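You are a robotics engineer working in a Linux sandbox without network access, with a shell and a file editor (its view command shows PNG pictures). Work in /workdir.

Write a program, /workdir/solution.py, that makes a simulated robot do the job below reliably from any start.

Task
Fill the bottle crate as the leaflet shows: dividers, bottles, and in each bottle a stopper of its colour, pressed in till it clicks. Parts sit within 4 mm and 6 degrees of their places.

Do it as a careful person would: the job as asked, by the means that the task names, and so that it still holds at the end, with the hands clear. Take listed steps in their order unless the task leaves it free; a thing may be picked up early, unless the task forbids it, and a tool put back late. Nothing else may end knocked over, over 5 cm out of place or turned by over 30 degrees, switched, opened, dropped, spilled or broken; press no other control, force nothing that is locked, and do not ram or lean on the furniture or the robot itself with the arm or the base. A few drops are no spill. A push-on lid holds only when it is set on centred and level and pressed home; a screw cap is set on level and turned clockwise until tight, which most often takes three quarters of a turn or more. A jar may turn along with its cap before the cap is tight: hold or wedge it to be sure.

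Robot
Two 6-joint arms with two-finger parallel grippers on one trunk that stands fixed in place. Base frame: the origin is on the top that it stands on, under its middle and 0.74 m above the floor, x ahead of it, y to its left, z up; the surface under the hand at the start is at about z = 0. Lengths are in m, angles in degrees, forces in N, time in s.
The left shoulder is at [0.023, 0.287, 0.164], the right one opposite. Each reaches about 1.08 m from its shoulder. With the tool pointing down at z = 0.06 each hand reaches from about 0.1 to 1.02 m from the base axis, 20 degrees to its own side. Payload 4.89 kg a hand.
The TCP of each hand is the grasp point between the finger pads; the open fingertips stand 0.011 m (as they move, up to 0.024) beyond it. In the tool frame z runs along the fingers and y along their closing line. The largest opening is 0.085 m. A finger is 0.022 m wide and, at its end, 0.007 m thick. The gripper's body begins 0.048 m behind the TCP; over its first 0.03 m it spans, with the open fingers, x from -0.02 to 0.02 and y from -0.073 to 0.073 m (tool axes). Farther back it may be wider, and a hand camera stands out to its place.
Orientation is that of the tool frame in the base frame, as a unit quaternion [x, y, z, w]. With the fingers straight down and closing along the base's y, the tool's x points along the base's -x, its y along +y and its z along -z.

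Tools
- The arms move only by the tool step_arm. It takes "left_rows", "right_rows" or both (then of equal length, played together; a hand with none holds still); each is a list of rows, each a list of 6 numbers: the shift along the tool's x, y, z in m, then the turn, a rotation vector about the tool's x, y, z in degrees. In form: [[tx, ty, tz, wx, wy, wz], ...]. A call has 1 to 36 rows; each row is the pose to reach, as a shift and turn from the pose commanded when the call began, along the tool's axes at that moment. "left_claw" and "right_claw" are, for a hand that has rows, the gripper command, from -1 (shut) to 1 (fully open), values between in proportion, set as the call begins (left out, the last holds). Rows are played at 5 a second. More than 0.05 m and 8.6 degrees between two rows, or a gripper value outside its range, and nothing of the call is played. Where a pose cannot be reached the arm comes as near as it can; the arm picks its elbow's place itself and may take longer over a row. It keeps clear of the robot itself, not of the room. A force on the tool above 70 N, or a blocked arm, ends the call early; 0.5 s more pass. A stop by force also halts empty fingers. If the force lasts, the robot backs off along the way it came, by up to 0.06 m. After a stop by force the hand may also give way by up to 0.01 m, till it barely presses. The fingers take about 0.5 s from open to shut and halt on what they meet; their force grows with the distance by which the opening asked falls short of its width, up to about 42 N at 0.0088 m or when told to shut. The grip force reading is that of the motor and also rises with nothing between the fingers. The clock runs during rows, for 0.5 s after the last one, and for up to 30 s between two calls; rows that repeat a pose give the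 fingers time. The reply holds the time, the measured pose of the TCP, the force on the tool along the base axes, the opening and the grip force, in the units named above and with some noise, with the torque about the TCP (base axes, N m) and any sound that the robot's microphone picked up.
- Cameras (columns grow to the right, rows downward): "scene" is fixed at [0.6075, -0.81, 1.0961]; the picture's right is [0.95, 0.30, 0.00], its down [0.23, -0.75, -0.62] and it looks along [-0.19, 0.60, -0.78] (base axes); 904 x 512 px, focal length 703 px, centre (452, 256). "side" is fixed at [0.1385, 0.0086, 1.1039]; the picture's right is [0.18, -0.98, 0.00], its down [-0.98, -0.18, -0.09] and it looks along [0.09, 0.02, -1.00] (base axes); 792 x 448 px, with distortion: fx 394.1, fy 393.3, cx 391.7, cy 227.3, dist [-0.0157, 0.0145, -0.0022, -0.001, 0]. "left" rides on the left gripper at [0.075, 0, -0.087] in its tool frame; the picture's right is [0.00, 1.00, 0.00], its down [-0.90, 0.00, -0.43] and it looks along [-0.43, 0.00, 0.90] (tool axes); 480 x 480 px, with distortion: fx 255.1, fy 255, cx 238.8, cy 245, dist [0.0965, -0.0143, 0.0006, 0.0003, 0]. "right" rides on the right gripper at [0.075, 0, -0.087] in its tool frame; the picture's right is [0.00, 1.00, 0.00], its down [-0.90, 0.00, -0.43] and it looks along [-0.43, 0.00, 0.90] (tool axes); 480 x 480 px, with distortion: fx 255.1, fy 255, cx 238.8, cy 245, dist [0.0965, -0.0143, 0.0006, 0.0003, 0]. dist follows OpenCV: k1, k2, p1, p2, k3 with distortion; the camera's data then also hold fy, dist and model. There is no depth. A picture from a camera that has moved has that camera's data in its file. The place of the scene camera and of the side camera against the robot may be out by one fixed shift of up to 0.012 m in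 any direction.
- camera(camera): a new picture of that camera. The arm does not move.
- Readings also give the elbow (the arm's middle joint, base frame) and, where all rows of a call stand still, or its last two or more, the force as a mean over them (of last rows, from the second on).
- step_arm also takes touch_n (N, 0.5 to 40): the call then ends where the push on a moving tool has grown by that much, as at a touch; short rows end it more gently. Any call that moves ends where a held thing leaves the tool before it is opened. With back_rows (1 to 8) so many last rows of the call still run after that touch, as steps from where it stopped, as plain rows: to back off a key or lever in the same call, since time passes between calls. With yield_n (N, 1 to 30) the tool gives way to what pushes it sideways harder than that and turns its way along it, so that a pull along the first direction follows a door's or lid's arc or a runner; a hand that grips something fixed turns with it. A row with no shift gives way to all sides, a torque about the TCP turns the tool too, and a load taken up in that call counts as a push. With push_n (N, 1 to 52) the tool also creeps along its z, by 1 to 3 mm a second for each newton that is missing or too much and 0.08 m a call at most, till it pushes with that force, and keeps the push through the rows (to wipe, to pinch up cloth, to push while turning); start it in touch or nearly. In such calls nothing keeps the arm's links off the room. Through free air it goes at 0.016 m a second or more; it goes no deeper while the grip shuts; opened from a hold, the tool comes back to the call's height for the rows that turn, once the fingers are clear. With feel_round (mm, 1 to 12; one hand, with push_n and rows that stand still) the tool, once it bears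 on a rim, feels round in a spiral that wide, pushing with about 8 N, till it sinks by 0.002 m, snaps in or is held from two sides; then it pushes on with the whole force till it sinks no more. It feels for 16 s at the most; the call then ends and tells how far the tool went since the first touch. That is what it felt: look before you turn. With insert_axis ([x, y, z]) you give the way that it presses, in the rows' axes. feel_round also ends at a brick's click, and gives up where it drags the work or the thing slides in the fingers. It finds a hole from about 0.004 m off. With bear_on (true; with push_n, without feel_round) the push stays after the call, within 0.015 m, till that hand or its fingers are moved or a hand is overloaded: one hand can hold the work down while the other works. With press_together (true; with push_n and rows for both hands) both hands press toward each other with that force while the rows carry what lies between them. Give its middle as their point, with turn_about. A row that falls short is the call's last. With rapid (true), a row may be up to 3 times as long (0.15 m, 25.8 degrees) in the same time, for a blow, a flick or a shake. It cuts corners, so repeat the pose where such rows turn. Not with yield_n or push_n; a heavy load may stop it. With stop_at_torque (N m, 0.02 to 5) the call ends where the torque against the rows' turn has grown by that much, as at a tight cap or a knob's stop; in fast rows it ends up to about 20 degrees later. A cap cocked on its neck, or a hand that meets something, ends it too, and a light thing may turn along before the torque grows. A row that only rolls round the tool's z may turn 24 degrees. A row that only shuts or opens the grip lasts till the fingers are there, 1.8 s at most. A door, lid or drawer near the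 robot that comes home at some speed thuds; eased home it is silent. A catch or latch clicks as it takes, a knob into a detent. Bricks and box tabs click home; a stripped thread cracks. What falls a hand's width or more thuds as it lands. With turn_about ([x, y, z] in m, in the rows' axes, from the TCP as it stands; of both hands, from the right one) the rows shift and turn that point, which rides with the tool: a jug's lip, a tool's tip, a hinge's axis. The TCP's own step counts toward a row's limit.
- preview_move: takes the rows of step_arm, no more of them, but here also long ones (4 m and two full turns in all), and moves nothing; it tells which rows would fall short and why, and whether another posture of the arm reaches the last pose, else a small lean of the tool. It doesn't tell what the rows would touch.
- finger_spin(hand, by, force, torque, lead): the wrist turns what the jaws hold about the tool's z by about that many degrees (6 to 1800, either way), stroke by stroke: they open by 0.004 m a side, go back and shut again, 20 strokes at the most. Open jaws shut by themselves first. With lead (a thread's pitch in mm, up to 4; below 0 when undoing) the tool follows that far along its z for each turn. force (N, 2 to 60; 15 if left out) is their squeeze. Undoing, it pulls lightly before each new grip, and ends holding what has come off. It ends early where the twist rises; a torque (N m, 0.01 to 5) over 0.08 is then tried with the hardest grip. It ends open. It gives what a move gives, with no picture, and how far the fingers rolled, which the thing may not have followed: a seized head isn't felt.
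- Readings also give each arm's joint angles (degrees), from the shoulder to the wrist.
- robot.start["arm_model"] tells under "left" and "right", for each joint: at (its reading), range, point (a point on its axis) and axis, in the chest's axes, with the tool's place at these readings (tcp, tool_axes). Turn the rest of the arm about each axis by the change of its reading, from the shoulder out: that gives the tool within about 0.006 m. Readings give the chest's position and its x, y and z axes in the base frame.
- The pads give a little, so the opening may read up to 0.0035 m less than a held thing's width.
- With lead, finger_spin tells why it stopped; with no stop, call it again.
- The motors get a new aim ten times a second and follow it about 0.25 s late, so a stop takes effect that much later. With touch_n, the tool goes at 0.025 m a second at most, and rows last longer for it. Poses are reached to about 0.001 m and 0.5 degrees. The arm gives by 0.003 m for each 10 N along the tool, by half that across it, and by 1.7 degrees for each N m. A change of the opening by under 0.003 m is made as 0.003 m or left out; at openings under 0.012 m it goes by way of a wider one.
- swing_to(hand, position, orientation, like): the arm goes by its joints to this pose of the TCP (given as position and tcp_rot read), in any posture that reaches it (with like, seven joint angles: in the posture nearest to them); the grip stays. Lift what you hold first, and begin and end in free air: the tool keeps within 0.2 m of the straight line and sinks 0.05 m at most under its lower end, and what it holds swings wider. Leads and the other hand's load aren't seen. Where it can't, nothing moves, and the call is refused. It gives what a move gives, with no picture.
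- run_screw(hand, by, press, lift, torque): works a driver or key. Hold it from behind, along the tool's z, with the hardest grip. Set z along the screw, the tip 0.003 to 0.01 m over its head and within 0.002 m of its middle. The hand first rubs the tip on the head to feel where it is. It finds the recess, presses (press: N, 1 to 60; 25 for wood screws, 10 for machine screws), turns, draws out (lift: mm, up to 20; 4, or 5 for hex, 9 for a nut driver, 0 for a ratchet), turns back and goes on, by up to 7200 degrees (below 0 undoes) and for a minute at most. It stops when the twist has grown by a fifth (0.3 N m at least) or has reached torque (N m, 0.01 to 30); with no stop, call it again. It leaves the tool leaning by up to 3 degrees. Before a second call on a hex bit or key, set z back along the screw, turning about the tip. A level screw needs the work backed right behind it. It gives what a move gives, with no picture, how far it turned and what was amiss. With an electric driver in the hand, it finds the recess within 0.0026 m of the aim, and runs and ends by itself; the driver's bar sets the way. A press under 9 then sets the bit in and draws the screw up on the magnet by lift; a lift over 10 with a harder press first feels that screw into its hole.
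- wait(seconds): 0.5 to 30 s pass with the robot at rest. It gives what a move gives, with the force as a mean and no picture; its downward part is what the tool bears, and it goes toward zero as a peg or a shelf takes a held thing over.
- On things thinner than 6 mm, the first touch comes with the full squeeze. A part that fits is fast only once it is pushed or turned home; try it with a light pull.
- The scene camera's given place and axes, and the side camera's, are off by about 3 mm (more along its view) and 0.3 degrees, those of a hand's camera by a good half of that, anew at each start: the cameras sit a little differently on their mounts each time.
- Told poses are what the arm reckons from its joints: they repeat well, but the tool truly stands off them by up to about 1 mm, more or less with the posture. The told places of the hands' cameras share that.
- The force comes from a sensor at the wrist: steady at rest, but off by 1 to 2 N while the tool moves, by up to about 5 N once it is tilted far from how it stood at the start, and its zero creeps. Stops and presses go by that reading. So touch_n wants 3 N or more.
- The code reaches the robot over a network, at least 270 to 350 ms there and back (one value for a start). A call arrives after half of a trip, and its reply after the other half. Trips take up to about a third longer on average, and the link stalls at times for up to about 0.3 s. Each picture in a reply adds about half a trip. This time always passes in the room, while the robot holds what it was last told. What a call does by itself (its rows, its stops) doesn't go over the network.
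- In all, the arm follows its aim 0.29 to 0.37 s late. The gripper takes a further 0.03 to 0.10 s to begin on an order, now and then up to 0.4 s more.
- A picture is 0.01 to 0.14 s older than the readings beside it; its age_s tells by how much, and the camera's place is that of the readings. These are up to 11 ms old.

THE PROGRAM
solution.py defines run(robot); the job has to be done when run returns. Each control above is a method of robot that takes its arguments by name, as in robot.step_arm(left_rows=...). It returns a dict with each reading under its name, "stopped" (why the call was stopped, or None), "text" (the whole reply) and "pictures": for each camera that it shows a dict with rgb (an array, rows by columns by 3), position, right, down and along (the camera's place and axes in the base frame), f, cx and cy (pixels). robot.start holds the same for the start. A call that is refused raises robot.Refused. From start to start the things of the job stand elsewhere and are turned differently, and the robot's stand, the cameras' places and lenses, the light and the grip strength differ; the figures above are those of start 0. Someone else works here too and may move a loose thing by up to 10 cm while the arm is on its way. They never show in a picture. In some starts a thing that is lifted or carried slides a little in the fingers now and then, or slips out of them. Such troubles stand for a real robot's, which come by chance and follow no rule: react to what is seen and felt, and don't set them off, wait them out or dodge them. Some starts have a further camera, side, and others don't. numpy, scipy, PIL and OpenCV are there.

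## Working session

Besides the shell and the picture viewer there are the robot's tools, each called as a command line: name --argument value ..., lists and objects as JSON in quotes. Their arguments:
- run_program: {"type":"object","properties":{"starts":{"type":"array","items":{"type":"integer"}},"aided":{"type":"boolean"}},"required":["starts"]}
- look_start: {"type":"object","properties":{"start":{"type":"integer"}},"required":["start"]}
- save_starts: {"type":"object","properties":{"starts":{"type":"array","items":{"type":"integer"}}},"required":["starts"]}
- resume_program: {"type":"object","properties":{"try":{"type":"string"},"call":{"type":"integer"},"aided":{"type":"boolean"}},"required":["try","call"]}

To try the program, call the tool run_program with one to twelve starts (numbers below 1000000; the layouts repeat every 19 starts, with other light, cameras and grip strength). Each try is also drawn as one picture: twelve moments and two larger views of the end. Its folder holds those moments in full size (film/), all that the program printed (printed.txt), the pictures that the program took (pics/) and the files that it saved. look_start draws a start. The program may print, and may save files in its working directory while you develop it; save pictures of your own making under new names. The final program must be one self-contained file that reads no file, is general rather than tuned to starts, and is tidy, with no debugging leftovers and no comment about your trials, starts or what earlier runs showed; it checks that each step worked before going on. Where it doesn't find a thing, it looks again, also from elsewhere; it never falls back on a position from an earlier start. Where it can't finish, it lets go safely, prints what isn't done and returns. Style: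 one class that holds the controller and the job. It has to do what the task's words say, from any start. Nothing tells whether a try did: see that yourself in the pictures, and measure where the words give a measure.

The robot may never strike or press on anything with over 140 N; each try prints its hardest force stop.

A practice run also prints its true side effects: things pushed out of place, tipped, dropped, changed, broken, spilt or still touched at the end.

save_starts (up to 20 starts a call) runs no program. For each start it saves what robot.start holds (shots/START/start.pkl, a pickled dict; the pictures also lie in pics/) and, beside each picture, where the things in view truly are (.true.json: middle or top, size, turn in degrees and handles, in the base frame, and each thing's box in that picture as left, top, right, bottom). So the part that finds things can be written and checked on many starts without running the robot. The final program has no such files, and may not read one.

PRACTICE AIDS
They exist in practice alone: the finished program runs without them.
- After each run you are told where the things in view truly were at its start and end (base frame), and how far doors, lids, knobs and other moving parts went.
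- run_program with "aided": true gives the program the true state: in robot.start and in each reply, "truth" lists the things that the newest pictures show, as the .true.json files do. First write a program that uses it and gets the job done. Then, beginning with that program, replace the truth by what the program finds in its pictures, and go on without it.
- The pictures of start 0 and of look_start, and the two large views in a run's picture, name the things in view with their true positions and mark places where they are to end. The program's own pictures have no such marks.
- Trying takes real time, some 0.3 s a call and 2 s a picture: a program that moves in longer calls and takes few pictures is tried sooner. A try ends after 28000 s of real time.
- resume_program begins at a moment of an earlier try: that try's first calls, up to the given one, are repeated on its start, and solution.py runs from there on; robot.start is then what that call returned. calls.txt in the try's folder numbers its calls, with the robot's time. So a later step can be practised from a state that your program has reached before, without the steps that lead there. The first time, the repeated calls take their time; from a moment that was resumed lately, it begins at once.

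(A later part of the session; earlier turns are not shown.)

```bash
cd /workdir && cat src/20_view.py src/25_colour.py src/30_find.py
```

```text
    # ------------------------------------------------------------------ cameras

    @classmethod
    def lens_pose(cls, picture):
        frame = cls.pose(picture["position"])
        axes = np.array([picture["right"], picture["down"], picture["along"]]).T
        frame[:3, :3] = Rotation.from_matrix(axes).as_matrix()
        return frame

    @staticmethod
    def rays_of(optics):
        """For each pixel its line of sight, in the camera's frame."""
        height, width = optics["rgb"].shape[:2]
        pixels = np.float64(np.dstack(np.meshgrid(range(width), range(height)))).reshape(-1, 1, 2)
        matrix = np.array([[optics["f"], 0, optics["cx"]],
                           [0, optics.get("fy", optics["f"]), optics["cy"]], [0, 0, 1]])
        flat = cv2.undistortPoints(pixels, matrix, np.array(optics.get("dist", np.zeros(5))))
        return np.dstack([flat.reshape(height, width, 2), np.ones((height, width))])

    def view_from(self, hand, joints, tool):
        """What a hand's camera covers from a posture; free marks the pixels clear of the robot."""
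        optics = self.robot.start["pictures"][hand]
        view = SimpleNamespace(hand=hand, tool=tool, lens=tool @ self.mount[hand], optics=optics)
        second = self.other(hand)
        links = self.arm_spheres(hand, joints, 0)[0][0, :-4]
        far = self.arm_spheres(second, self.joints(second), self.opening(second))
        mast = [(*self.apply(frame, np.multiply(half, (x, 0, z))), radius + half[1])
                for frame, half, radius in self.fixed_solids()[:3]
                for x in np.linspace(-1, 1, int(half[0] / 0.02) + 1)
                for z in np.linspace(-1, 1, int(half[2] / 0.015) + 1)]
        spheres = np.r_[links, far[0][0], far[1][0, :4], mast]
        turns = np.linspace(0, 2 * np.pi, 10, endpoint=False)[:, None, None]
        sight = spheres[:, :3] - view.lens[:3, 3]
        first = self.unit(np.cross(sight, view.lens[:3, 0]))
        rims = spheres[:, :3] + 1.15 * spheres[:, 3:] * (
            np.cos(turns) * first + np.sin(turns) * self.unit(np.cross(sight, first)))
        ahead = sight @ view.lens[:3, 2] > 0.3 * np.linalg.norm(sight, axis=1)
        shapes = list(rims.transpose(1, 0, 2)[ahead])
        shapes += [foot + self.lathe(self.ARM_FOOT) for foot in self.foot.values()]
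        shapes += [self.apply(tool, shape) for shape in self.gripper_shapes(self.opening(hand))]
        view.free = ~self.paint(view, shapes)
        return view

    @classmethod
    def gripper_shapes(cls, opening):
        """The gripper as its own camera sees it: convex pieces in the tool frame."""
        tip, half = cls.fingertip(opening), opening / 2
        shapes = [list(itertools.product((-0.02, 0.03), (-0.045, 0.045), (-0.075, -0.066))),
                  list(itertools.product((-0.015, 0.015), (-0.03, 0.03), (-0.066, -0.052)))]
        for s in (-1, 1):
            pieces = ((0.012, [(half - 0.0008, tip - 0.001), (half + 0.009, tip - 0.001),
                               (half + 0.016, tip - 0.04), (half - 0.0008, tip - 0.04)]),
                      (0.021, [(half - 0.001, tip - 0.042), (half + 0.011, tip - 0.038),
                               (half + 0.016, tip - 0.046), (0.024, -0.062), (0.005, -0.062)]),
                      (0.015, [(half + 0.008, tip - 0.038), (half + 0.031, tip - 0.039),
                               (0.08, -0.07), (0.024, -0.07)]))
            shapes += [[(x, s * y, z) for x in (-depth, depth) for y, z in outline]
                       for depth, outline in pieces]
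        return shapes

    @staticmethod
    def unit(vectors):
        return vectors / np.maximum(np.linalg.norm(vectors, axis=-1, keepdims=True), 1e-12)

    @staticmethod
    def project(view, points):
        """Column and row of points in a view."""
        optics = view.optics
        local = (np.asarray(points, float) - view.lens[:3, 3]) @ view.lens[:3, :3]
        depth = np.maximum(local[..., 2], 0.002)
        x, y = local[..., 0] / depth, local[..., 1] / depth
        k1, k2, p1, p2, k3 = optics.get("dist", np.zeros(5))
        r2 = np.minimum(x * x + y * y, 2.5)
        gain = 1 + r2 * (k1 + r2 * (k2 + r2 * k3))
        xy = np.clip(x * y, -2.5, 2.5)
        u = x * gain + 2 * p1 * xy + p2 * (r2 + 2 * np.minimum(x * x, 2.5))
        v = y * gain + 2 * p2 * xy + p1 * (r2 + 2 * np.minimum(y * y, 2.5))
        return np.stack([optics["f"] * u + optics["cx"],
                         optics.get("fy", optics["f"]) * v + optics["cy"]], axis=-1)

    @staticmethod
    def fill(canvas, pixels, value):
        corners = np.int32(np.round(np.clip(pixels, -3000, 3000) * 16))
        cv2.fillConvexPoly(canvas, cv2.convexHull(corners), value, shift=4)

    def paint(self, view, shapes):
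        """The pixels that convex shapes, each given by its corners, cover."""
        canvas = np.zeros(view.optics["rgb"].shape[:2], np.uint8)
        for shape in shapes:
            if np.max((shape - view.lens[:3, 3]) @ view.lens[:3, 2]) > 0:
                self.fill(canvas, self.project(view, shape), 1)
        return canvas.astype(bool)

    @staticmethod
    def sample(image, pixels):
        """Values of an image at a grid of pixels; zero outside of it."""
        return cv2.remap(np.float32(image), np.float32(np.clip(pixels, -9, 9999)), None, cv2.INTER_LINEAR)

    # ------------------------------------------------------------------ colours

    def classify(self, view):
        """Gives a view its maps, from 0 to 1, of the materials; the table's top is the reference."""
        def above(values, low, high):
            return np.clip((values - low) / (high - low), 0, 1)

        smooth = cv2.GaussianBlur(np.float32(view.rgb), (0, 0), 0.9) + 5
        red, green, blue = np.log(smooth).transpose(2, 0, 1)
        hue, depth, light = 2 * green - red - blue, (red - blue) / 2, np.log(smooth.sum(axis=2))
        tones = self.table_tones[view.hand]
        tone = np.median(tones, axis=0) if tones else self.TABLE_TONE
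        for width in (0.07, 0.05, 0.05) if tones else (0.13, 0.1, 0.07, 0.05):
            table = view.free & (np.abs(hue - tone[0]) < width) & (np.abs(depth - tone[1]) < 1.5 * width)
            if table.mean() < 0.03:
                light -= np.median(light) - 0.5
                break
            tone = np.median(hue[table]), np.median(depth[table])
        else:
            tones.append(tone)
            light -= np.median(light[table])
        tone = np.median(tones, axis=0) if tones else tone
        hue, depth = hue - tone[0], depth - tone[1]
        brown = above(hue, 0.14, 0.07)
        view.maps = {
            "table": (brown * above(hue, -0.16, -0.1) * above(depth, -0.22, -0.16)
                      * above(depth, 0.14, 0.09) * above(light, 0.95, 0.7)),
            "divider": brown * above(hue, -0.24, -0.14) * above(depth, 0.09, 0.14),
            "wood": (1 - brown) * above(hue, 0.55, 0.42) * above(depth, -0.15, -0.09),
            "paper": above(hue, -0.02, 0.04) * above(hue, 0.3, 0.22) * above(depth, -0.11, -0.18),
            "cream": (1 - brown) * above(hue, 0.4, 0.3) * above(depth, 0.0, -0.08) * above(light, 0, 0.3),
            "red": above(hue, -0.16, -0.3),
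            "green": above(hue, 0.4, 0.55)}
        glare = above(smooth[..., :2].min(axis=2), 215, 240)
        view.maps["cream"] = np.maximum(view.maps["cream"], glare)
        view.maps["milk"] = np.minimum(view.maps["cream"] + view.maps["wood"], 1)

    # ------------------------------------------------------------------ shapes

    @staticmethod
    def lathe(rings, count=40):
        turns = np.linspace(0, 2 * np.pi, count, endpoint=False)
        return np.array([(r * np.cos(t), r * np.sin(t), z) for r, z in rings for t in turns])

    @staticmethod
    def box(size, left=-0.5, right=0.5, low=0):
        return size * np.array(list(itertools.product((left, right), (-0.5, 0.5), (low, 1))))

    @classmethod
    @functools.cache
    def pieces_of(cls, kind, colour):
        """A thing as convex pieces, each (corners, material); the first one is the main one."""
        if kind == "bottle":
            return [(cls.lathe(cls.BOTTLE_BODY, 16), "milk" if colour == "cream" else colour),
                    (cls.lathe(cls.BOTTLE_NECK, 16), "paper")]
        if kind == "stopper":
            return [(cls.lathe(cls.STOPPER_HEAD, 16), colour), (cls.lathe(cls.STOPPER_SHANK, 16), "wood")]
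        if kind == "divider":
            return [(cls.box(cls.DIVIDER, *part), "divider")
                    for part in ((-0.5, 0.5, 0.5), (-0.5, -0.03), (0.03, 0.5))]
        if kind == "leaflet":
            shares = np.linspace(0, 1, 5)
            return [(cls.LEAFLET * [(x - 0.5, y - 0.5, z) for x in shares for y in shares
                                    for z in (0, y)], "paper")]
        return [(cls.box(getattr(cls, kind.upper())), "wood")]

    def shapes_of(self, things):
        return [self.apply(thing.pose, corners) for thing in things
                for corners, _ in self.pieces_of(thing.kind, thing.colour)]

    def middle_of(self, thing):
        return self.shapes_of([thing])[0].mean(axis=0)

    def bottom_of(self, thing):
        return np.concatenate(self.shapes_of([thing]))[:, 2].min()

    def resting_poses(self, kind, ground=0.0):
        """The ways in which a thing rests by itself on a level top, the usual one first."""
        if kind == "stopper":
            rests = (0, 0), (0.015, 90), (0.03, 180), (0.0065, self.STOPPER_LYING_TILT)
            return [self.pose((0, 0, ground + height), 0, tilt) for height, tilt in rests]
        if kind == "divider":
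            on_end = self.pose((-self.DIVIDER[2] / 2, 0, ground + self.DIVIDER[0] / 2), 0, 90)
            flat = self.pose((0, 0, ground + 0.003), 0, 90) @ self.pose(yaw=90)
            return [self.pose((0, 0, self.RACK_FLOOR)), flat, on_end]
        lying = self.pose((0, 0, ground + 0.025), 0, 90)
        return [self.pose((0, 0, ground)), lying][:1 + (kind == "bottle")]

    def ground_under(self, points):
        """The height of the level top that lies under each point: the table's or a wooden thing's."""
        heights = np.zeros(np.shape(points)[:-1])
        for thing in self.known("block") + self.known("rack") + self.known("crate"):
            size = getattr(self, thing.kind.upper())
            own = self.apply(np.linalg.inv(thing.pose), points)
            heights = np.where(np.all(np.abs(own[..., :2]) < size[:2] / 2, axis=-1), size[2], heights)
        return heights

    # ------------------------------------------------------------------ finding things by their outlines

    def clues(self, view, thing):
        """What a view says for each of a thing's materials, pixel by pixel, from -1 to 1.

        Pixels that the robot or another known thing accounts for say nothing. For a thing that lies
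        askew they say a little against it, as it may just as well be in front.
        """
        others = [t for t in self.things if t is not thing
                  and (t.kind != "stopper" or thing.kind == "stopper" or t.packed or t in self.loads())]
        covered = np.uint8(self.paint(view, self.shapes_of(others)))
        covered = view.free & cv2.dilate(covered, np.ones((3, 3))).astype(bool)
        open_view = view.free & view.over_table & ~covered
        votes = []
        for _, material in self.pieces_of(thing.kind, thing.colour):
            alike = [t for t in others if t.kind == "leaflet" or any(
                {m, material} <= self.PALE or m == material
                for _, m in self.pieces_of(t.kind, t.colour))]
            claimed = cv2.dilate(np.uint8(self.paint(view, self.shapes_of(alike))), np.ones((5, 5)))
            own = view.maps[material] * (view.free & (claimed == 0))
            own *= view.over_table | (material not in self.PALE)
            doubt = 0.25 * thing.askew * covered * (1 - view.maps[material])
            votes.append(np.float32(own - view.maps["table"] * open_view - doubt))
        return SimpleNamespace(view=view, votes=votes, covered=covered,
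                               known=open_view | (np.abs(votes[0]) > 0.5 - 0.3 * thing.askew))

    def outlines(self, view, thing, poses):
        """For each pose: a window of the picture, and the number of the piece seen at each of its pixels."""
        pieces = [corners @ poses[:, :3, :3].transpose(0, 2, 1) + poses[:, None, :3, 3]
                  for corners, _ in self.pieces_of(thing.kind, thing.colour)]
        eye, size = view.lens[:3, 3], np.array(view.free.shape[::-1])
        orders = np.argsort([-np.linalg.norm(piece.mean(axis=1) - eye, axis=1) for piece in pieces], axis=0)
        pixels = [self.project(view, piece) for piece in pieces]
        lows = np.clip(np.min([p.min(axis=1) for p in pixels], axis=0) - 7, 0, size - 1).astype(int)
        highs = np.clip(np.max([p.max(axis=1) for p in pixels], axis=0) + 8, 1, size).astype(int)
        for index, (low, high) in enumerate(zip(lows, highs)):
            labels = np.zeros((high - low)[::-1], np.uint8)
            for piece in orders[:, index]:
                self.fill(labels, pixels[piece][index] - low, int(piece) + 1)
            yield (slice(low[1], high[1]), slice(low[0], high[0])), labels

    def support(self, thing, poses, clues):
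        """The sum of the votes within a thing's outline, for each pose."""
        return np.sum([[sum(np.einsum("ij,ij->", votes[window], labels == piece)
                            for piece, votes in enumerate(clue.votes, 1))
                        for window, labels in self.outlines(clue.view, thing, poses)]
                       for clue in clues], axis=0)

    def judge(self, thing, clue):
        """How well a thing shows at its pose, and whether that is enough to believe in it."""
        view, main = clue.view, self.shapes_of([thing])[0]
        window, labels = next(self.outlines(view, thing, thing.pose[None]))
        area = cv2.contourArea(cv2.convexHull(np.float32(np.clip(self.project(view, main), -3000, 3000))))
        known, votes = clue.known[window], clue.votes[0][window]
        seen = min(np.sum(self.paint(view, [main])[window] & known) / (area + 9), 1)
        gap = cv2.distanceTransform(np.uint8(labels == 0), cv2.DIST_L2, 3)
        band = (gap > 2.5) & (gap < 7) & (known | clue.covered[window])
        inside, outside, spill = (np.sum(values[part]) / (np.sum(part) + 1) for values, part in (
            (votes, (labels == 1) & known), (votes - 0.5 * (clue.covered[window] & (votes < 0.5)), band),
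            (votes > 0.5, band)))
        least, most = {"leaflet": (0.15, 1), "stopper": (0.8, 0.12)}.get(thing.kind, (0.55, 0.3))
        fits = inside > 0.5 and outside < -0.35 and spill < most
        return SimpleNamespace(
            inside=inside, enough=seen > min(least, 0.4), fits=fits, sure=fits and seen > least,
            quality=seen ** 2 * inside * -outside / np.linalg.norm(main.mean(axis=0) - view.lens[:3, 3]))

    def guesses(self, thing, view, pixel):
        """For each way in which a thing may rest, random poses in which it would cover a pixel."""
        corners = self.pieces_of(thing.kind, thing.colour)[0][0]
        eye, ray = view.lens[:3, 3], view.lens[:3, :3] @ self.rays[view.hand][pixel[::-1]]
        rests = self.resting_poses(thing.kind)[:None if thing.kind == "stopper" or thing.askew else 1]
        count = 300 if thing.askew else 160 // len(rests)
        for index, rest in enumerate(rests + rests * thing.askew):
            steps = np.zeros((count, 6))
            steps[:, 5] = self.random.uniform(*(-115, -65) if thing.kind == "leaflet" else (-180, 180), count)
            poses = self.shifted(rest, steps, np.zeros(3))
            if index >= len(rests):
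                leans = self.random.normal(size=steps.shape) * (0, 0, 0, 25, 25, 0)
                poses = self.shifted(poses, leans, np.zeros(3))
                poses[:, 2, 3] = -np.min(poses[:, 2, :3] @ corners.T, axis=1)
            shares = self.random.dirichlet(np.full(len(corners), 3 / len(corners)), count)
            points = np.einsum("nij,nj->ni", poses[:, :3, :3], shares @ corners) + poses[:, :3, 3]
            seen = eye + (points[:, 2:] - eye[2]) / min(ray[2], -0.1) * ray
            if self.has_fallen(thing):
                rise = self.ground_under(seen) * self.random.integers(2, size=count)
                seen += rise[:, None] / min(ray[2], -0.1) * ray
            poses[:, :3, 3] += seen - points
            poses = poses[np.all((poses[:, :2, 3] > (-0.08, -0.9)) & (poses[:, :2, 3] < 0.9), axis=1)]
            if len(poses):
                yield poses

    @staticmethod
    def shifted(poses, steps, pivot):
        """Poses shifted, and turned about a point of their own frame, by steps in the base's axes."""
        result = np.array(np.broadcast_to(poses, (len(steps), 4, 4)))
        arm = result[:, :3, :3] @ pivot
        result[:, :3, :3] = Rotation.from_rotvec(steps[:, 3:], degrees=True).as_matrix() @ result[:, :3, :3]
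        result[:, :3, 3] += steps[:, :3] + arm - result[:, :3, :3] @ pivot
        return result

    def settle(self, thing, groups, clues, first_round=0):
        """Gives a thing the best pose that random steps lead to from any group of poses.

        Returns its support. The usual, upright way to rest wins a close call.
        """
        size = np.ptp(self.pieces_of(thing.kind, thing.colour)[0][0], axis=0).max()
        spread = np.repeat([min(0.2 * size, 0.03), min(1.2 / size, 30)], 3)
        spread[2:5] *= thing.askew
        kept, rounds = (4, np.arange(first_round, 6, 0.25)) if thing.askew else (3, range(first_round, 6))
        best = -np.inf
        for pool in groups:
            scores = self.support(thing, pool, clues)
            for step in rounds:
                keep = np.argsort(-scores)[:kept]
                fresh = self.variants(thing, np.resize(pool[keep], (10 * kept, 4, 4)),
                                      spread * 0.55 ** step, clues[0].view.lens[:3, 3])
                pool = np.r_[pool[keep], fresh]
                scores = np.r_[scores[keep], self.support(thing, fresh, clues)]
            score = scores.max() * (1 if thing.askew or self.tilt_of(pool[0]) < 1 else 0.94)
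            if score > best:
                best, thing.pose = score, pool[np.argmax(scores)]
        return best

    def variants(self, thing, poses, spread, eye):
        """Poses a random step away. A thing that lies askew also moves along the line of sight and
        is tried the other way round, but stays above the table."""
        corners = np.concatenate([piece for piece, _ in self.pieces_of(thing.kind, thing.colour)])
        centre = (corners.min(axis=0) + corners.max(axis=0)) / 2
        steps = self.random.normal(size=(len(poses), 6)) * spread
        if not thing.askew:
            return self.shifted(poses, steps, centre)
        steps *= self.random.uniform(size=steps.shape) < 0.6
        sight = self.unit(poses[:, :3, :3] @ centre + poses[:, :3, 3] - eye)
        steps[:, :3] = steps[:, :3] * (0.6, 0.6, 0) + sight * steps[:, 2:3] * 2
        steps[::15] = np.c_[np.zeros_like(sight), 180 * poses[:, :3, 1]][::15]
        poses = self.shifted(poses, steps, centre)
        lowest = np.min(poses[:, 2, :3] @ corners.T, axis=1) + poses[:, 2, 3]
        poses[:, :3, 3] -= sight * np.minimum(lowest, 0)[:, None] / np.minimum(sight[:, 2:], -0.3)
        return poses

    def discover(self, view, kinds):
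        """Adds the things of these kinds, all of one material, that no known thing accounts for."""
        tried = np.zeros(view.free.shape, np.uint8)
        for _ in range(8):
            samples = [self.new_thing(kind, colour) for kind, colour in kinds]
            for sample in samples:
                sample.askew = sample.kind != "stopper" and self.has_fallen(sample)
            clues = [self.clues(view, sample) for sample in samples]
            patches = cv2.morphologyEx(np.uint8(clues[0].votes[0] > 0.5), cv2.MORPH_CLOSE, np.ones((3, 3)))
            ground = np.uint8((view.maps["table"] > 0.8) | clues[0].covered)
            beside_ground = cv2.dilate(ground, np.ones((25, 25)))
            depth = cv2.distanceTransform(patches, cv2.DIST_L2, 3) * (tried == 0) * beside_ground
            pixel = cv2.minMaxLoc(depth)[3]
            if depth.max() < {"divider": 1.8, "leaflet": 9}.get(kinds[0][0], 4.5):
                return
            cv2.circle(tried, pixel, int(4 * depth.max()) + 12, 1, -1)
            found = []
            for sample, clue in zip(samples, clues):
                score = self.settle(sample, self.guesses(sample, view, pixel), [clue])
                if sample.pose is not None:
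                    verdict = self.judge(sample, clue)
                    sample.quality, sample.clues = verdict.quality, [(verdict.quality, clue)]
                    if verdict.sure and self.has_edges(view, sample):
                        found.append((score, sample))
            if found:
                self.admit(max(found, key=lambda entry: entry[0])[1])

    def has_edges(self, view, thing):
        """Wood and paper may pass for a cream bottle by their colour, but not by their edges."""
        if (thing.kind, thing.colour) != ("bottle", "cream") or thing.askew:
            return True
        return self.fit(view, thing, thing.pose, np.array([0.003, 0.003, 0, 0, 0, 0])) > 0.58

    def overlap(self, first, second):
        """Whether two things claim the same spot."""
        small, large = sorted((first, second), key=lambda thing: self.KINDS.index(thing.kind))
        middle = self.middle_of(small)
        if first.askew or second.askew:
            return small.kind == large.kind and np.linalg.norm(middle - self.middle_of(large)) < 0.035
        on_top = self.bottom_of(small) > self.shapes_of([large])[0][:, 2].max() - 0.004
        if on_top or (small.kind, large.kind) == ("divider", "rack"):
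            return False
        footprint = cv2.convexHull(np.float32(self.shapes_of([large])[0][:, :2] * 1000))
        depth = cv2.pointPolygonTest(footprint, tuple(middle[:2] * 1000), True) / 1000
        return depth > (-0.012 if small.kind == large.kind else 0)

    def admit(self, thing, doubted=False):
        """Puts a thing on the map if it is on the table and no other has a better claim to its spot.

        The larger thing wins, as a part of it may look like a smaller one, unless it is in doubt.
        """
        low, high = self.table_edges
        rivals = [other for other in self.things if other not in self.loads() and self.overlap(thing, other)]
        beaten = any(self.KINDS.index(other.kind) >= self.KINDS.index(thing.kind)
                     or doubted and other.quality > thing.quality for other in rivals)
        if (np.all((thing.pose[:2, 3] > low) & (thing.pose[:2, 3] < high)) and not beaten
                and self.gap_to(self.shapes_of([thing])[0], self.fixed_solids()).min() > 0):
            self.things = [other for other in self.things if other not in rivals] + [thing]

    def recheck(self, view, thing):
        """Holds a known thing against a view. Returns False if the view casts doubt on it.

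        Its pose is made to suit its best views. If it is plainly not at its place, it is forgotten.
        The mere edge of a divider is too thin to judge by its colour.
        """
        sight = self.unit(self.middle_of(thing) - view.lens[:3, 3])
        if thing.kind == "divider" and not thing.askew and abs(sight @ thing.pose[:3, 1]) < 0.08:
            return True
        clue = self.clues(view, thing)
        old = self.judge(thing, clue)
        best = sorted(thing.clues, key=lambda entry: -entry[0])[:3]
        if not old.enough or old.fits and (thing.measured or len(best) == 3 and old.quality < best[2][0]):
            return True
        before = thing.pose
        for views in ([(0, clue), *best], [(0, clue)]):
            groups = [before[None]]
            if thing.askew and len(views) > 1:
                pixel = np.clip(self.project(best[0][1].view, self.middle_of(thing)), 0, len(view.free) - 1)
                groups += self.guesses(thing, best[0][1].view, tuple(np.int32(pixel)))
            self.settle(thing, groups, [c for _, c in views], 1 - thing.askew)
            new = self.judge(thing, clue)
            if new.fits and (len(views) > 1 or new.sure and old.inside < 0.5):
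                thing.clues = [(new.quality if c is clue else q, c) for q, c in views]
                thing.quality, thing.measured = max(q for q, _ in thing.clues), False
                return True
        thing.pose = before
        if old.inside < -0.3 and not new.fits:
            self.forget(thing)
        return new.fits or thing not in self.things

    def study(self, view):
        """Brings the map up to date. A thing in doubt stays only if nothing better takes its place."""
        self.classify(view)
        self.chart(view)
        doubted = [thing for thing in list(self.things)
                   if thing not in self.loads() and not thing.packed and not self.recheck(view, thing)]
        crate_found = any(crate not in doubted for crate in self.known("crate"))
        contents = [thing for thing in self.things if thing.packed and not crate_found]
        self.things = [thing for thing in self.things if thing not in doubted + contents]
        wooden = [(kind, None) for kind in ("crate", "block", "rack")]
        groups = [[("bottle", "red")], [("bottle", "green")], [("divider", None)],
                  wooden + [("bottle", "cream")], [("leaflet", None)], [("bottle", "cream")]]
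        for kinds in groups:
            self.discover(view, kinds)
        for thing in doubted:
            if thing.kind != "stopper":
                self.admit(thing, doubted=thing.kind != "leaflet")
        self.things += contents
        self.follow_crate()
        for colour in self.COLUMNS:
            self.discover(view, [("stopper", colour)])
        for thing in doubted:
            if thing.kind == "stopper":
                self.admit(thing, doubted=True)
```

```bash
cd /workdir && cat src/35_fit.py src/40_survey.py; sed -n 138,200p src/10_arm.py
```

```text
    # ------------------------------------------------------------------ measuring things by their edges

    @classmethod
    @functools.cache
    def edges_of(cls, kind):
        """Convex pieces whose outlines show as edges: the solid ones, and flat ones that face up."""
        if kind == "bottle":
            rings = cls.BOTTLE_NECK[-1:], cls.BOTTLE_MOUTH, cls.BOTTLE_BODY[-1:]
            return ([cls.lathe(cls.BOTTLE_BODY), cls.lathe(cls.BOTTLE_NECK[1:])],
                    [cls.lathe(ring) for ring in rings])
        if kind == "stopper":
            return ([cls.lathe(cls.STOPPER_HEAD), cls.lathe(cls.STOPPER_SHANK)],
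                    [cls.lathe(cls.STOPPER_HEAD[-1:])])
        if kind == "pads":
            return [], [np.array([(-z, side * y, 0.011) for y in cls.PAD_Y for z in cls.PAD_Z])
                        for side in (-1, 1)]
        size = getattr(cls, kind.upper())
        tops = [size, size - (2 * cls.CRATE_WALL, 2 * cls.CRATE_WALL, 0)]
        return [cls.box(size)], [cls.box(top, low=1) for top in tops[:1 + (kind == "crate")]]

    def edge_points(self, view, thing):
        """Points on the edges of a thing that the view shows, and the picture's normal at each."""
        eye = view.lens[:3, 3]
        solids, flats = ([self.apply(thing.pose, piece) for piece in pieces]
                         for pieces in self.edges_of(thing.kind))
        solids.sort(key=lambda piece: np.linalg.norm(piece.mean(axis=0) - eye))
        steepest = 0.95 if thing.kind == "stopper" else np.inf
        flats = [piece for piece in flats
                 if 0.15 < self.unit(eye - piece.mean(axis=0)) @ thing.pose[:3, 2] < steepest]
        points, normals = [], []
        for index, piece in enumerate(flats + solids):
            local = (piece - eye) @ view.lens[:3, :3]
            flat = np.float32(local[:, :2] / np.maximum(local[:, 2:], 0.002))
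            hull = cv2.convexHull(flat * 100, returnPoints=False).ravel()
            loop = piece[np.r_[hull, hull[0]]]
            way = np.r_[0, np.cumsum(np.linalg.norm(np.diff(loop, axis=0), axis=1))]
            marks = np.arange(0, way[-1], np.linalg.norm(piece.mean(axis=0) - eye) / 160)
            here, before, after = (np.transpose([np.interp(marks + step, way, axis, period=way[-1])
                                                 for axis in loop.T]) for step in (0, -0.0008, 0.0008))
            pixels = self.project(view, here)
            first = self.unit(pixels - self.project(view, before))
            second = self.unit(self.project(view, after) - pixels)
            hidden = ~view.free
            if index >= len(flats):
                hidden = hidden | self.paint(view, flats[:1] + solids[:index - len(flats)])
            clear = cv2.erode(np.uint8(~hidden), np.ones((5, 5)), borderValue=0)
            shown = (self.sample(clear, pixels[None])[0] > 0.99) & (np.sum(first * second, 1) > 0.9)
            points.append(here[shown])
            normals.append(self.unit(first + second)[shown] @ [[0, -1], [1, 0]])
        points, normals = np.concatenate(points), np.concatenate(normals)
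        sight = eye - points
        shares = np.linspace(0, 0.8, 40)[:, None, None]
        shown = self.room_at(points + shares * sight, [thing]).min(axis=0) > 0.001
        return points[shown], normals[shown]

    def edge_strength(self, view, pixels, normals, offsets):
        """How fast the colour changes across each edge point, at each offset along its normal."""
        grid = pixels[:, None] + offsets[:, None] * normals[:, None]
        along = normals[:, None, ::-1] * (1, -1)
        image = cv2.GaussianBlur(np.float32(view.rgb), (0, 0), 0.7)
        colours = np.mean([self.sample(image, grid + step * along) for step in (-1, 0, 1)], axis=0)
        change = np.gradient(colours, offsets, axis=1)
        change -= 0.6 * change.mean(axis=2, keepdims=True)
        return np.linalg.norm(change, axis=2) / (10 + np.sqrt(colours.mean(axis=(1, 2))))[:, None]

    def fit(self, view, thing, frame, spread):
        """Moves a thing until its edges lie on those in a view. Returns the share that do.

        spread: how far it may be off, as shifts along and turns about the axes of frame.
        """
        def pose_at(steps):
            return self.displaced(frame, steps * spread) @ relative

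        relative, steps, share = np.linalg.solve(frame, thing.pose), np.zeros(6), 0
        offsets = np.arange(-20, 20.1, 0.25)
        for search in (True, False, False):
            points, normals = self.edge_points(view, thing)
            if len(points) < 20:
                return 0
            pixels, own = self.project(view, points), self.apply(np.linalg.inv(thing.pose), points)
            slopes = np.transpose([np.sum((self.project(view, self.apply(pose_at(steps + nudge), own))
                                           - pixels) * normals, axis=1) for nudge in np.eye(6) / 50]) * 50
            weights = np.sum(slopes * np.linalg.solve(slopes.T @ slopes + np.eye(6), slopes.T).T, axis=1)
            weights = np.sqrt(weights / weights.mean())
            strength = self.edge_strength(view, pixels, normals, offsets)
            change = self.best_change(strength, offsets, slopes, weights) if search else np.zeros(6)
            for width in (1.2, 0.8, 0.8) if search else (0.8, 0.6, 0.6):
                gaps, firmness = self.nearest_edges(strength, offsets, slopes @ change)
                trust = weights * firmness / (1 + (gaps / width) ** 2) ** 2
                change += np.linalg.solve(slopes.T * trust @ slopes + np.eye(6),
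                                          slopes.T @ (trust * gaps) - steps - change)
            steps += change
            thing.pose = pose_at(steps)
            share = np.average(firmness * np.exp(-gaps ** 2 / 2), weights=weights)
        return share

    @staticmethod
    def nearest_edges(strength, offsets, expected):
        """For each point the way to the nearest clear edge, and from 0 to 1 how clear that is."""
        left, middle, right = strength[:, :-2], strength[:, 1:-1], strength[:, 2:]
        apart = offsets[1:-1] - expected[:, None]
        firmness = middle ** 2 / (middle ** 2 + 0.12 ** 2) * ((middle > left) & (middle >= right))
        pick = np.arange(len(expected)), np.argmax(firmness * np.exp(-apart ** 2 / 4), axis=1)
        fine = (right - left)[pick] / np.maximum((4 * middle - 2 * left - 2 * right)[pick], 1e-6)
        return apart[pick] + np.clip(fine, -0.5, 0.5) * (offsets[1] - offsets[0]), firmness[pick]

    def best_change(self, strength, offsets, slopes, weights):
        """The change of pose, in spreads, that puts the most points on edges: a narrowing search."""
        sharp = strength - ndimage.uniform_filter1d(strength, 33, axis=1) / 2
        worth = sharp / (np.abs(sharp) + 0.2) * weights[:, None] / len(weights)
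        best = np.zeros((1, 6))
        for blur, scatter in zip((6, 5, 4, 3, 2, 2, 1), 0.62 ** np.arange(7)):
            smooth = ndimage.gaussian_filter1d(worth, blur, axis=1)
            tries = np.resize(best, (1500, 6))
            fresh = self.random.normal(size=tries.shape) * scatter
            tries = np.r_[best, tries + fresh * (self.random.uniform(size=tries.shape) < 0.7)]
            columns = np.int32(np.clip((tries @ slopes.T - offsets[0]) * 4 + 0.5, 0, len(offsets) - 1))
            scores = smooth[np.arange(len(smooth)), columns].sum(axis=1) - 0.004 * np.sum(tries ** 2, 1)
            best = tries[np.argsort(-scores)[:25]]
        return best[0]

    def calibrate(self, view):
        """Finds how a camera truly sits on its hand, from the pads of the open fingers."""
        placed = view.tool @ self.pose(pitch=90)
        pads = SimpleNamespace(kind="pads", pose=placed)
        bare = SimpleNamespace(**{**vars(view), "free": np.ones_like(view.free)})
        share = self.fit(bare, pads, view.tool, (0.003, 0.002, 0.003, 0, 0, 0.2))
        if share > self.mount_trust[view.hand]:
            self.mount_trust[view.hand] = share
            lens = placed @ np.linalg.solve(pads.pose, view.lens)
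            self.mount[view.hand] = np.linalg.solve(view.tool, lens)
            vars(view).update(vars(self.view_from(view.hand, self.joints(view.hand), view.tool)))

    def rests_near(self, view, thing):
        """The ways in which a part may rest on a level top with its middle on the same line of sight."""
        eye, middle = view.lens[:3, 3], self.middle_of(thing)
        own = self.apply(np.linalg.inv(thing.pose), middle)
        ground = self.ground_under(middle) * (middle[2] > 0.027)
        rests = self.resting_poses(thing.kind, ground)
        if thing.kind == "divider" and ground != self.RACK[2]:
            rests[0] = self.pose((0, 0, ground))
        if thing.kind == "stopper":
            poses = [self.pose(yaw=self.yaw_of(thing.pose) + yaw) @ rest for rest in rests
                     for yaw in (range(0, 360, 30) if 1 < self.tilt_of(rest) < 179 else [0])]
        else:
            turns = self.turns_of(thing.kind, 3)
            poses = np.concatenate([self.pose(yaw=yaw) @ rest @ turns
                                    for rest in rests for yaw in range(0, 360, 2)])
            poses = [poses[np.argmax(np.sum(poses[:, :3, :3] * thing.pose[:3, :3], axis=(1, 2)))]]
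        for pose in poses:
            at = self.apply(pose, own)
            pose[:2, 3] += (eye + (middle - eye) * (at[2] - eye[2]) / (middle[2] - eye[2]) - at)[:2]
        return poses

    def measure(self, thing, view):
        """Finds a thing's exact pose in a close view. Returns whether it shows there."""
        if thing not in self.things:
            return False
        before, loose_stopper = thing.pose, thing.kind == "stopper" and not thing.packed
        rise = 0.0015 * (thing.kind == "crate" or thing.packed and thing.kind != "bottle")
        level = np.array([0.004, 0.004, rise, 0, 0, 12 if loose_stopper else 3])
        starts = [(pose, level) for pose in (self.rests_near(view, thing) if loose_stopper or thing.askew
                                             else [before])]
        if thing.askew:
            starts.append((before, np.repeat([0.003, 2.5], 3)))
        shares, poses = [], []
        for start, spread in starts:
            thing.pose = start
            shares.append(self.fit(view, thing, self.pose(self.middle_of(thing)), spread))
            poses.append(self.raised(thing.pose, (start[2, 3] - thing.pose[2, 3]) * (spread is level)))
        best = 0
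        if len(starts) > 1:
            clues = [self.clues(view, thing)] + [clue for _, clue in thing.clues]
            support = self.support(thing, np.array(poses), clues)
            if thing.askew and np.linalg.norm(self.offset(poses[0], poses[-1])[3:]) < 15:
                support[-1] = support[0]
            freedom = np.array([spread is not level for _, spread in starts])
            best = np.argmax(shares + 0.6 * support / max(support.max(), 1) - 0.08 * freedom)
        thing.measured = shares[best] > (0.65 if thing.kind == "divider" else 0.48)
        thing.pose, thing.misses = (poses[best], 0) if thing.measured else (before, thing.misses)
        self.follow_crate()
        return thing.measured

    def measure_load(self, hand, view):
        """Finds how the held part sits in the fingers: it may have slid down and turned in them.

        The further a guess is from how the part was taken, the better it has to fit.
        """
        load, best = self.held[hand], 0.5
        pivot = self.pose(self.apply(view.tool, (0, 0, 0.012)), self.yaw_of(view.tool))
        across, turn = (0.0008, 2) if load.thing.kind == "stopper" else (0.002, 4)
        firm, loose = (across, 0.001, 0.0012, 0.4, 0.5, 0.4), (across, 0.001, 0.003, 0.4, turn, 0.4)
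        taken = view.tool @ load.grip
        guesses = (0, firm, 0), (0, loose, 0.04), (0.009, loose, 0.1), (0.018, loose, 0.1)
        for slide, spread, handicap in guesses:
            load.thing.pose = self.raised(taken, -slide)
            share = self.fit(view, load.thing, pivot, spread) - handicap
            risen = (load.thing.pose @ np.linalg.solve(taken, pivot) - pivot)[2, 3]
            if share > best and risen < 0.0025:
                best, load.grip = share, np.linalg.solve(view.tool, load.thing.pose)
        load.thing.pose = view.tool @ load.grip

    # ------------------------------------------------------------------ looking round

    def new_thing(self, kind, colour):
        return SimpleNamespace(serial=next(self.serial), kind=kind, colour=colour, pose=None,
                               quality=0, clues=[], misses=0, measured=False, askew=False,
                               packed=False, home=False)

    def forget(self, thing):
        """Drops a thing from the map; the table round its last place wants a new look."""
        self.things = [other for other in self.things if other is not thing]
        self.unseen = np.maximum(self.unseen, self.surroundings(thing))

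    def surroundings(self, thing):
        distance = np.linalg.norm(self.cells[..., :2] - self.middle_of(thing)[:2], axis=-1)
        return 4 * np.exp(-(distance / 0.15) ** 2)

    @staticmethod
    def vague(thing):
        """One view does not tell the pose of a thing that lies askew."""
        return thing.askew and not thing.measured and len(thing.clues) < 3

    def known(self, kind, colour=None):
        return [thing for thing in self.things
                if thing.kind == kind and colour in (None, thing.colour) and not self.vague(thing)]

    def has_fallen(self, thing):
        """Whether a part of this sort is missing and may have come to rest anyhow."""
        sort = thing.kind, thing.colour
        return sort in self.fallen and len(self.known(*sort)) < 2

    def loads(self):
        return [load.thing for load in self.held.values() if load]

    def follow_crate(self):
        """Keeps the crate's x axis pointing as before; if it has been moved, so have its contents."""
        for crate in sorted(self.known("crate"), key=lambda thing: thing.quality)[-1:]:
            if crate.pose[:3, 0] @ self.crate_frame[:3, 0] < 0:
                crate.pose = crate.pose @ self.pose(yaw=180)
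            change = self.offset(self.crate_frame, crate.pose)
            if np.linalg.norm(change[:2]) + abs(change[5]) / 600 > 0.007:
                for thing in self.things:
                    if thing.packed:
                        thing.pose = crate.pose @ np.linalg.solve(self.crate_frame, thing.pose)
            elif not crate.measured:
                continue
            self.crate_frame = crate.pose

    def coverage(self, view):
        """How well a view shows each cell of the table, from 0 to 1."""
        tall = self.shapes_of(t for t in self.things if t.kind in ("bottle", "crate", "leaflet"))
        shown = self.sample(view.free & ~self.paint(view, tall), self.project(view, self.cells))
        sideways = np.linalg.norm(self.cells[..., :2] - view.lens[:2, 3], axis=-1)
        return shown * np.clip((0.55 - sideways) / 0.25, 0, 1)

    def chart(self, view):
        """Notes where the table's top shows. Walls may stand right behind its far and left edges."""
        pixels = self.project(view, self.cells)
        near = np.linalg.norm(self.cells[..., :2] - view.lens[:2, 3], axis=-1) < 0.55
        shown = self.sample(view.free, pixels) * near
        self.table_votes += [shown * self.sample(view.maps["table"], pixels), shown]
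        top = self.table_votes[0] > 0.6 * self.table_votes[1] + 0.1
        xs, ys = self.cells[top.sum(axis=1) >= 8, 0, 0], self.cells[0, top.sum(axis=0) >= 8, 1]
        if len(xs) and len(ys):
            self.table_edges = np.array([(xs.min(), ys.min()), (xs.max(), ys.max())]) + [[-0.03], [0.03]]
            self.walls = np.maximum(self.walls, self.table_edges[1] - 0.02)
        rays = self.rays[view.hand] @ view.lens[:3, :3].T
        ground = view.lens[:2, 3] - view.lens[2, 3] * rays[..., :2] / np.minimum(rays[..., 2:], -0.01)
        view.over_table = np.all((ground > self.table_edges[0]) & (ground < self.table_edges[1]), axis=2)

    def look(self, hand):
        """Takes a picture and brings the map up to date with it."""
        picture = self.robot.camera(camera=hand)["pictures"][hand]
        tool = self.lens_pose(picture) @ np.linalg.inv(self.told_mount[hand])
        view = self.view_from(hand, self.joints(hand), tool)
        view.rgb = picture["rgb"]
        if self.opening(hand) > self.FULL_OPENING - 0.001 and self.mount_trust[hand] < 0.85:
            self.calibrate(view)
        if self.held[hand]:
            self.held[hand].thing.pose = tool @ self.held[hand].grip
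        self.study(view)
        self.unseen *= 1 - 0.8 * self.coverage(view)
        return view

    def viewpoints(self):
        """Poses high over the table, each with the cells that it would show."""
        options = []
        for hand in self.HANDS:
            if self.held[hand]:
                continue
            poses = np.array([self.tool_pose((x, y, 0.37), yaw, 20) for x in (0.2, 0.33, 0.46, 0.59)
                              for y in np.arange(-0.6, 0.7, 0.15) for yaw in (-70, 0, 70)])
            costs = self.rate(hand, poses[:, None])
            for pose, cost in zip(poses[np.isfinite(costs)], costs[np.isfinite(costs)]):
                shows = self.coverage(self.view_from(hand, self.joints_for(hand, pose)[0], pose))
                options.append(self.option(hand, pose[None], 0, self.FULL_OPENING, effort=cost, shows=shows))
        return options

    def explore(self, found, rest=np.inf):
        """Looks where least has been seen, until found() holds and no view adds more than rest (m^2)."""
        options = []
        for count in range(16):
            if count % 4 == 0:
                options = self.viewpoints()
            vague = list(filter(self.vague, self.things))
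            wanted = self.unseen + sum(map(self.surroundings, vague))
            wanted *= self.room_at(self.cells, vague) > 0
            wanted *= np.where(np.all(self.cells[..., :2] < self.walls, axis=-1), 1, 0.3)
            for option in options:
                option.cost = -np.sum(wanted * option.shows) * 0.02 ** 2 / (1 + 0.3 * option.effort)
            if found() and -min((o.cost for o in options), default=0) < rest:
                break
            taken = self.go_to_best(options)
            if taken is None:
                break
            options = [option for option in options if option is not taken]
            self.unseen *= 1 - 0.5 * taken.shows
            self.look(taken.hand)
            for thing in vague:
                thing.misses += 1
                if thing.misses > 4 and thing in self.things and self.vague(thing):
                    self.things.remove(thing)
        return found()

    def need(self, kind, colour=None, fits=lambda thing: True):
        """The known things of a kind; the table is searched if there is none."""
        def matches():
            return [t for t in self.known(kind, colour) if fits(t)]

        if not matches():
            self.unseen = np.maximum(self.unseen, 0.5)
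            self.fallen |= {(kind, colour)} & set(self.PARTS)
            if not self.explore(matches):
                raise RuntimeError(f"no {colour + ' ' if colour else ''}{kind} can be seen")
        return matches()

    def survey(self):
        """Maps the table. The shoulders are low enough to knock a bottle over, so they do not swing
        forward until all bottles have been seen."""
        ranges = {hand: self.joint_range[hand].copy() for hand in self.HANDS}
        for hand in self.HANDS:
            pan = self.posture(hand)[0]
            self.joint_range[hand][:, 0] = pan - 4, pan + 4 if pan < -30 else ranges[hand][1, 0]
        try:
            for hand in self.HANDS:
                pan, roll = self.posture(hand)[[0, 5]]
                postures = [(pan, lift, 80 - lift, 60, 90, turn) for lift in (-12, -20) for turn in (0, roll)]
                self.go_to_best([self.option(hand, pose[None], rank)
                                 for rank, pose in enumerate(self.skeleton(hand, postures)[0])])
                self.look(hand)
            self.explore(lambda: len(self.known("bottle")) >= 6)
        finally:
            self.joint_range = ranges
        self.explore(self.all_found, rest=0.025)
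        self.surveyed = True

    def all_found(self):
        return (bool(self.known("crate") and self.known("leaflet"))
                and all(len(self.known(*part)) >= 2 for part in self.PARTS))
    def arm_spheres(self, hand, joints, opening, load=None):
        """Spheres that cover the links and those that cover gripper and load, and the links."""
        poses, links = self.skeleton(hand, joints)
        body = []
        for start, end, radius in links[1:]:
            count = int(np.linalg.norm(end[0] - start[0]) / 0.045) + 2
            centres = np.linspace(start, end, count, axis=1)
            body.append(np.dstack([centres, np.full(centres.shape[:2], radius + 0.002)]))
        local = self.gripper_spheres(opening)
        if load is not None:
            carried = self.part_spheres(load.thing)
            local = np.r_[local, np.c_[self.apply(load.grip, carried[:, :3]), carried[:, 3]]]
        centres = local[:, :3] @ poses[:, :3, :3].transpose(0, 2, 1) + poses[:, None, :3, 3]
        tool = np.dstack([centres, np.broadcast_to(local[:, 3], centres.shape[:2])])
        return np.concatenate(body, axis=1), tool, links

    def arm_extent(self, hand):
        body, tool, _ = self.arm_spheres(hand, self.joints(hand), self.opening(hand))
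        spheres = np.r_[body[0], tool[0]]
        return np.max(spheres[:, :2] + spheres[:, 3:], axis=0)

    @staticmethod
    def gap_to_link(spheres, start, end, radius):
        """For each posture the smallest gap between its spheres and a link."""
        along = (end - start)[:, None]
        rel = spheres[..., :3] - start[:, None]
        share = np.clip(np.sum(rel * along, -1) / np.sum(along ** 2, -1), 0, 1)
        gaps = np.linalg.norm(rel - share[..., None] * along, axis=-1) - spheres[..., 3]
        return gaps.min(axis=1) - radius

    def room_at(self, points, ignore=()):
        """The distance from each point to the nearest thing."""
        solids = self.fixed_solids()
        for thing in self.things:
            if thing not in ignore:
                solids += self.solids_of(thing)
        return self.gap_to(points, solids)

    @staticmethod
    def gap_to(points, solids):
        """The distance from each point to the nearest of some rounded boxes."""
        room = np.full(points.shape[:-1], np.inf)
        for frame, half, radius in solids:
            outside = np.maximum(np.abs((points - frame[:3, 3]) @ frame[:3, :3]) - half, 0)
            room = np.minimum(room, np.sqrt(np.einsum("...k,...k->...", outside, outside)) - radius)
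        return room

    def clearance(self, hand, joints, opening=None, load=None, ignore=(), other=True):
        """The smallest gap to anything, for a stack of joint angles; -1 where out of reach.

        other: True for the other arm as it stands, its joint angles, or None for its foot alone.
        """
        joints = np.reshape(joints, (-1, 6))
        result = np.full(len(joints), -1.0)
        usable = ~np.isnan(joints[:, 0])
        if not usable.any():
            return result
        opening = self.opening(hand) if opening is None else opening
        body, tool, links = self.arm_spheres(hand, joints[usable], opening, load)
        spheres = np.concatenate([body, tool], axis=1)
        centres, radii = spheres[..., :3], spheres[..., 3]
        gaps = [np.min(self.walls - centres[..., :2] - radii[..., None], axis=(1, 2)),
                np.min(centres[..., 2] - radii, axis=1) + 0.008]
```

```bash
cd /workdir && cp solution.py v/final_a.py && md5sum solution.py
```

```text
633be5bdc53bf3f2d0902392cdbb9501  solution.py
```

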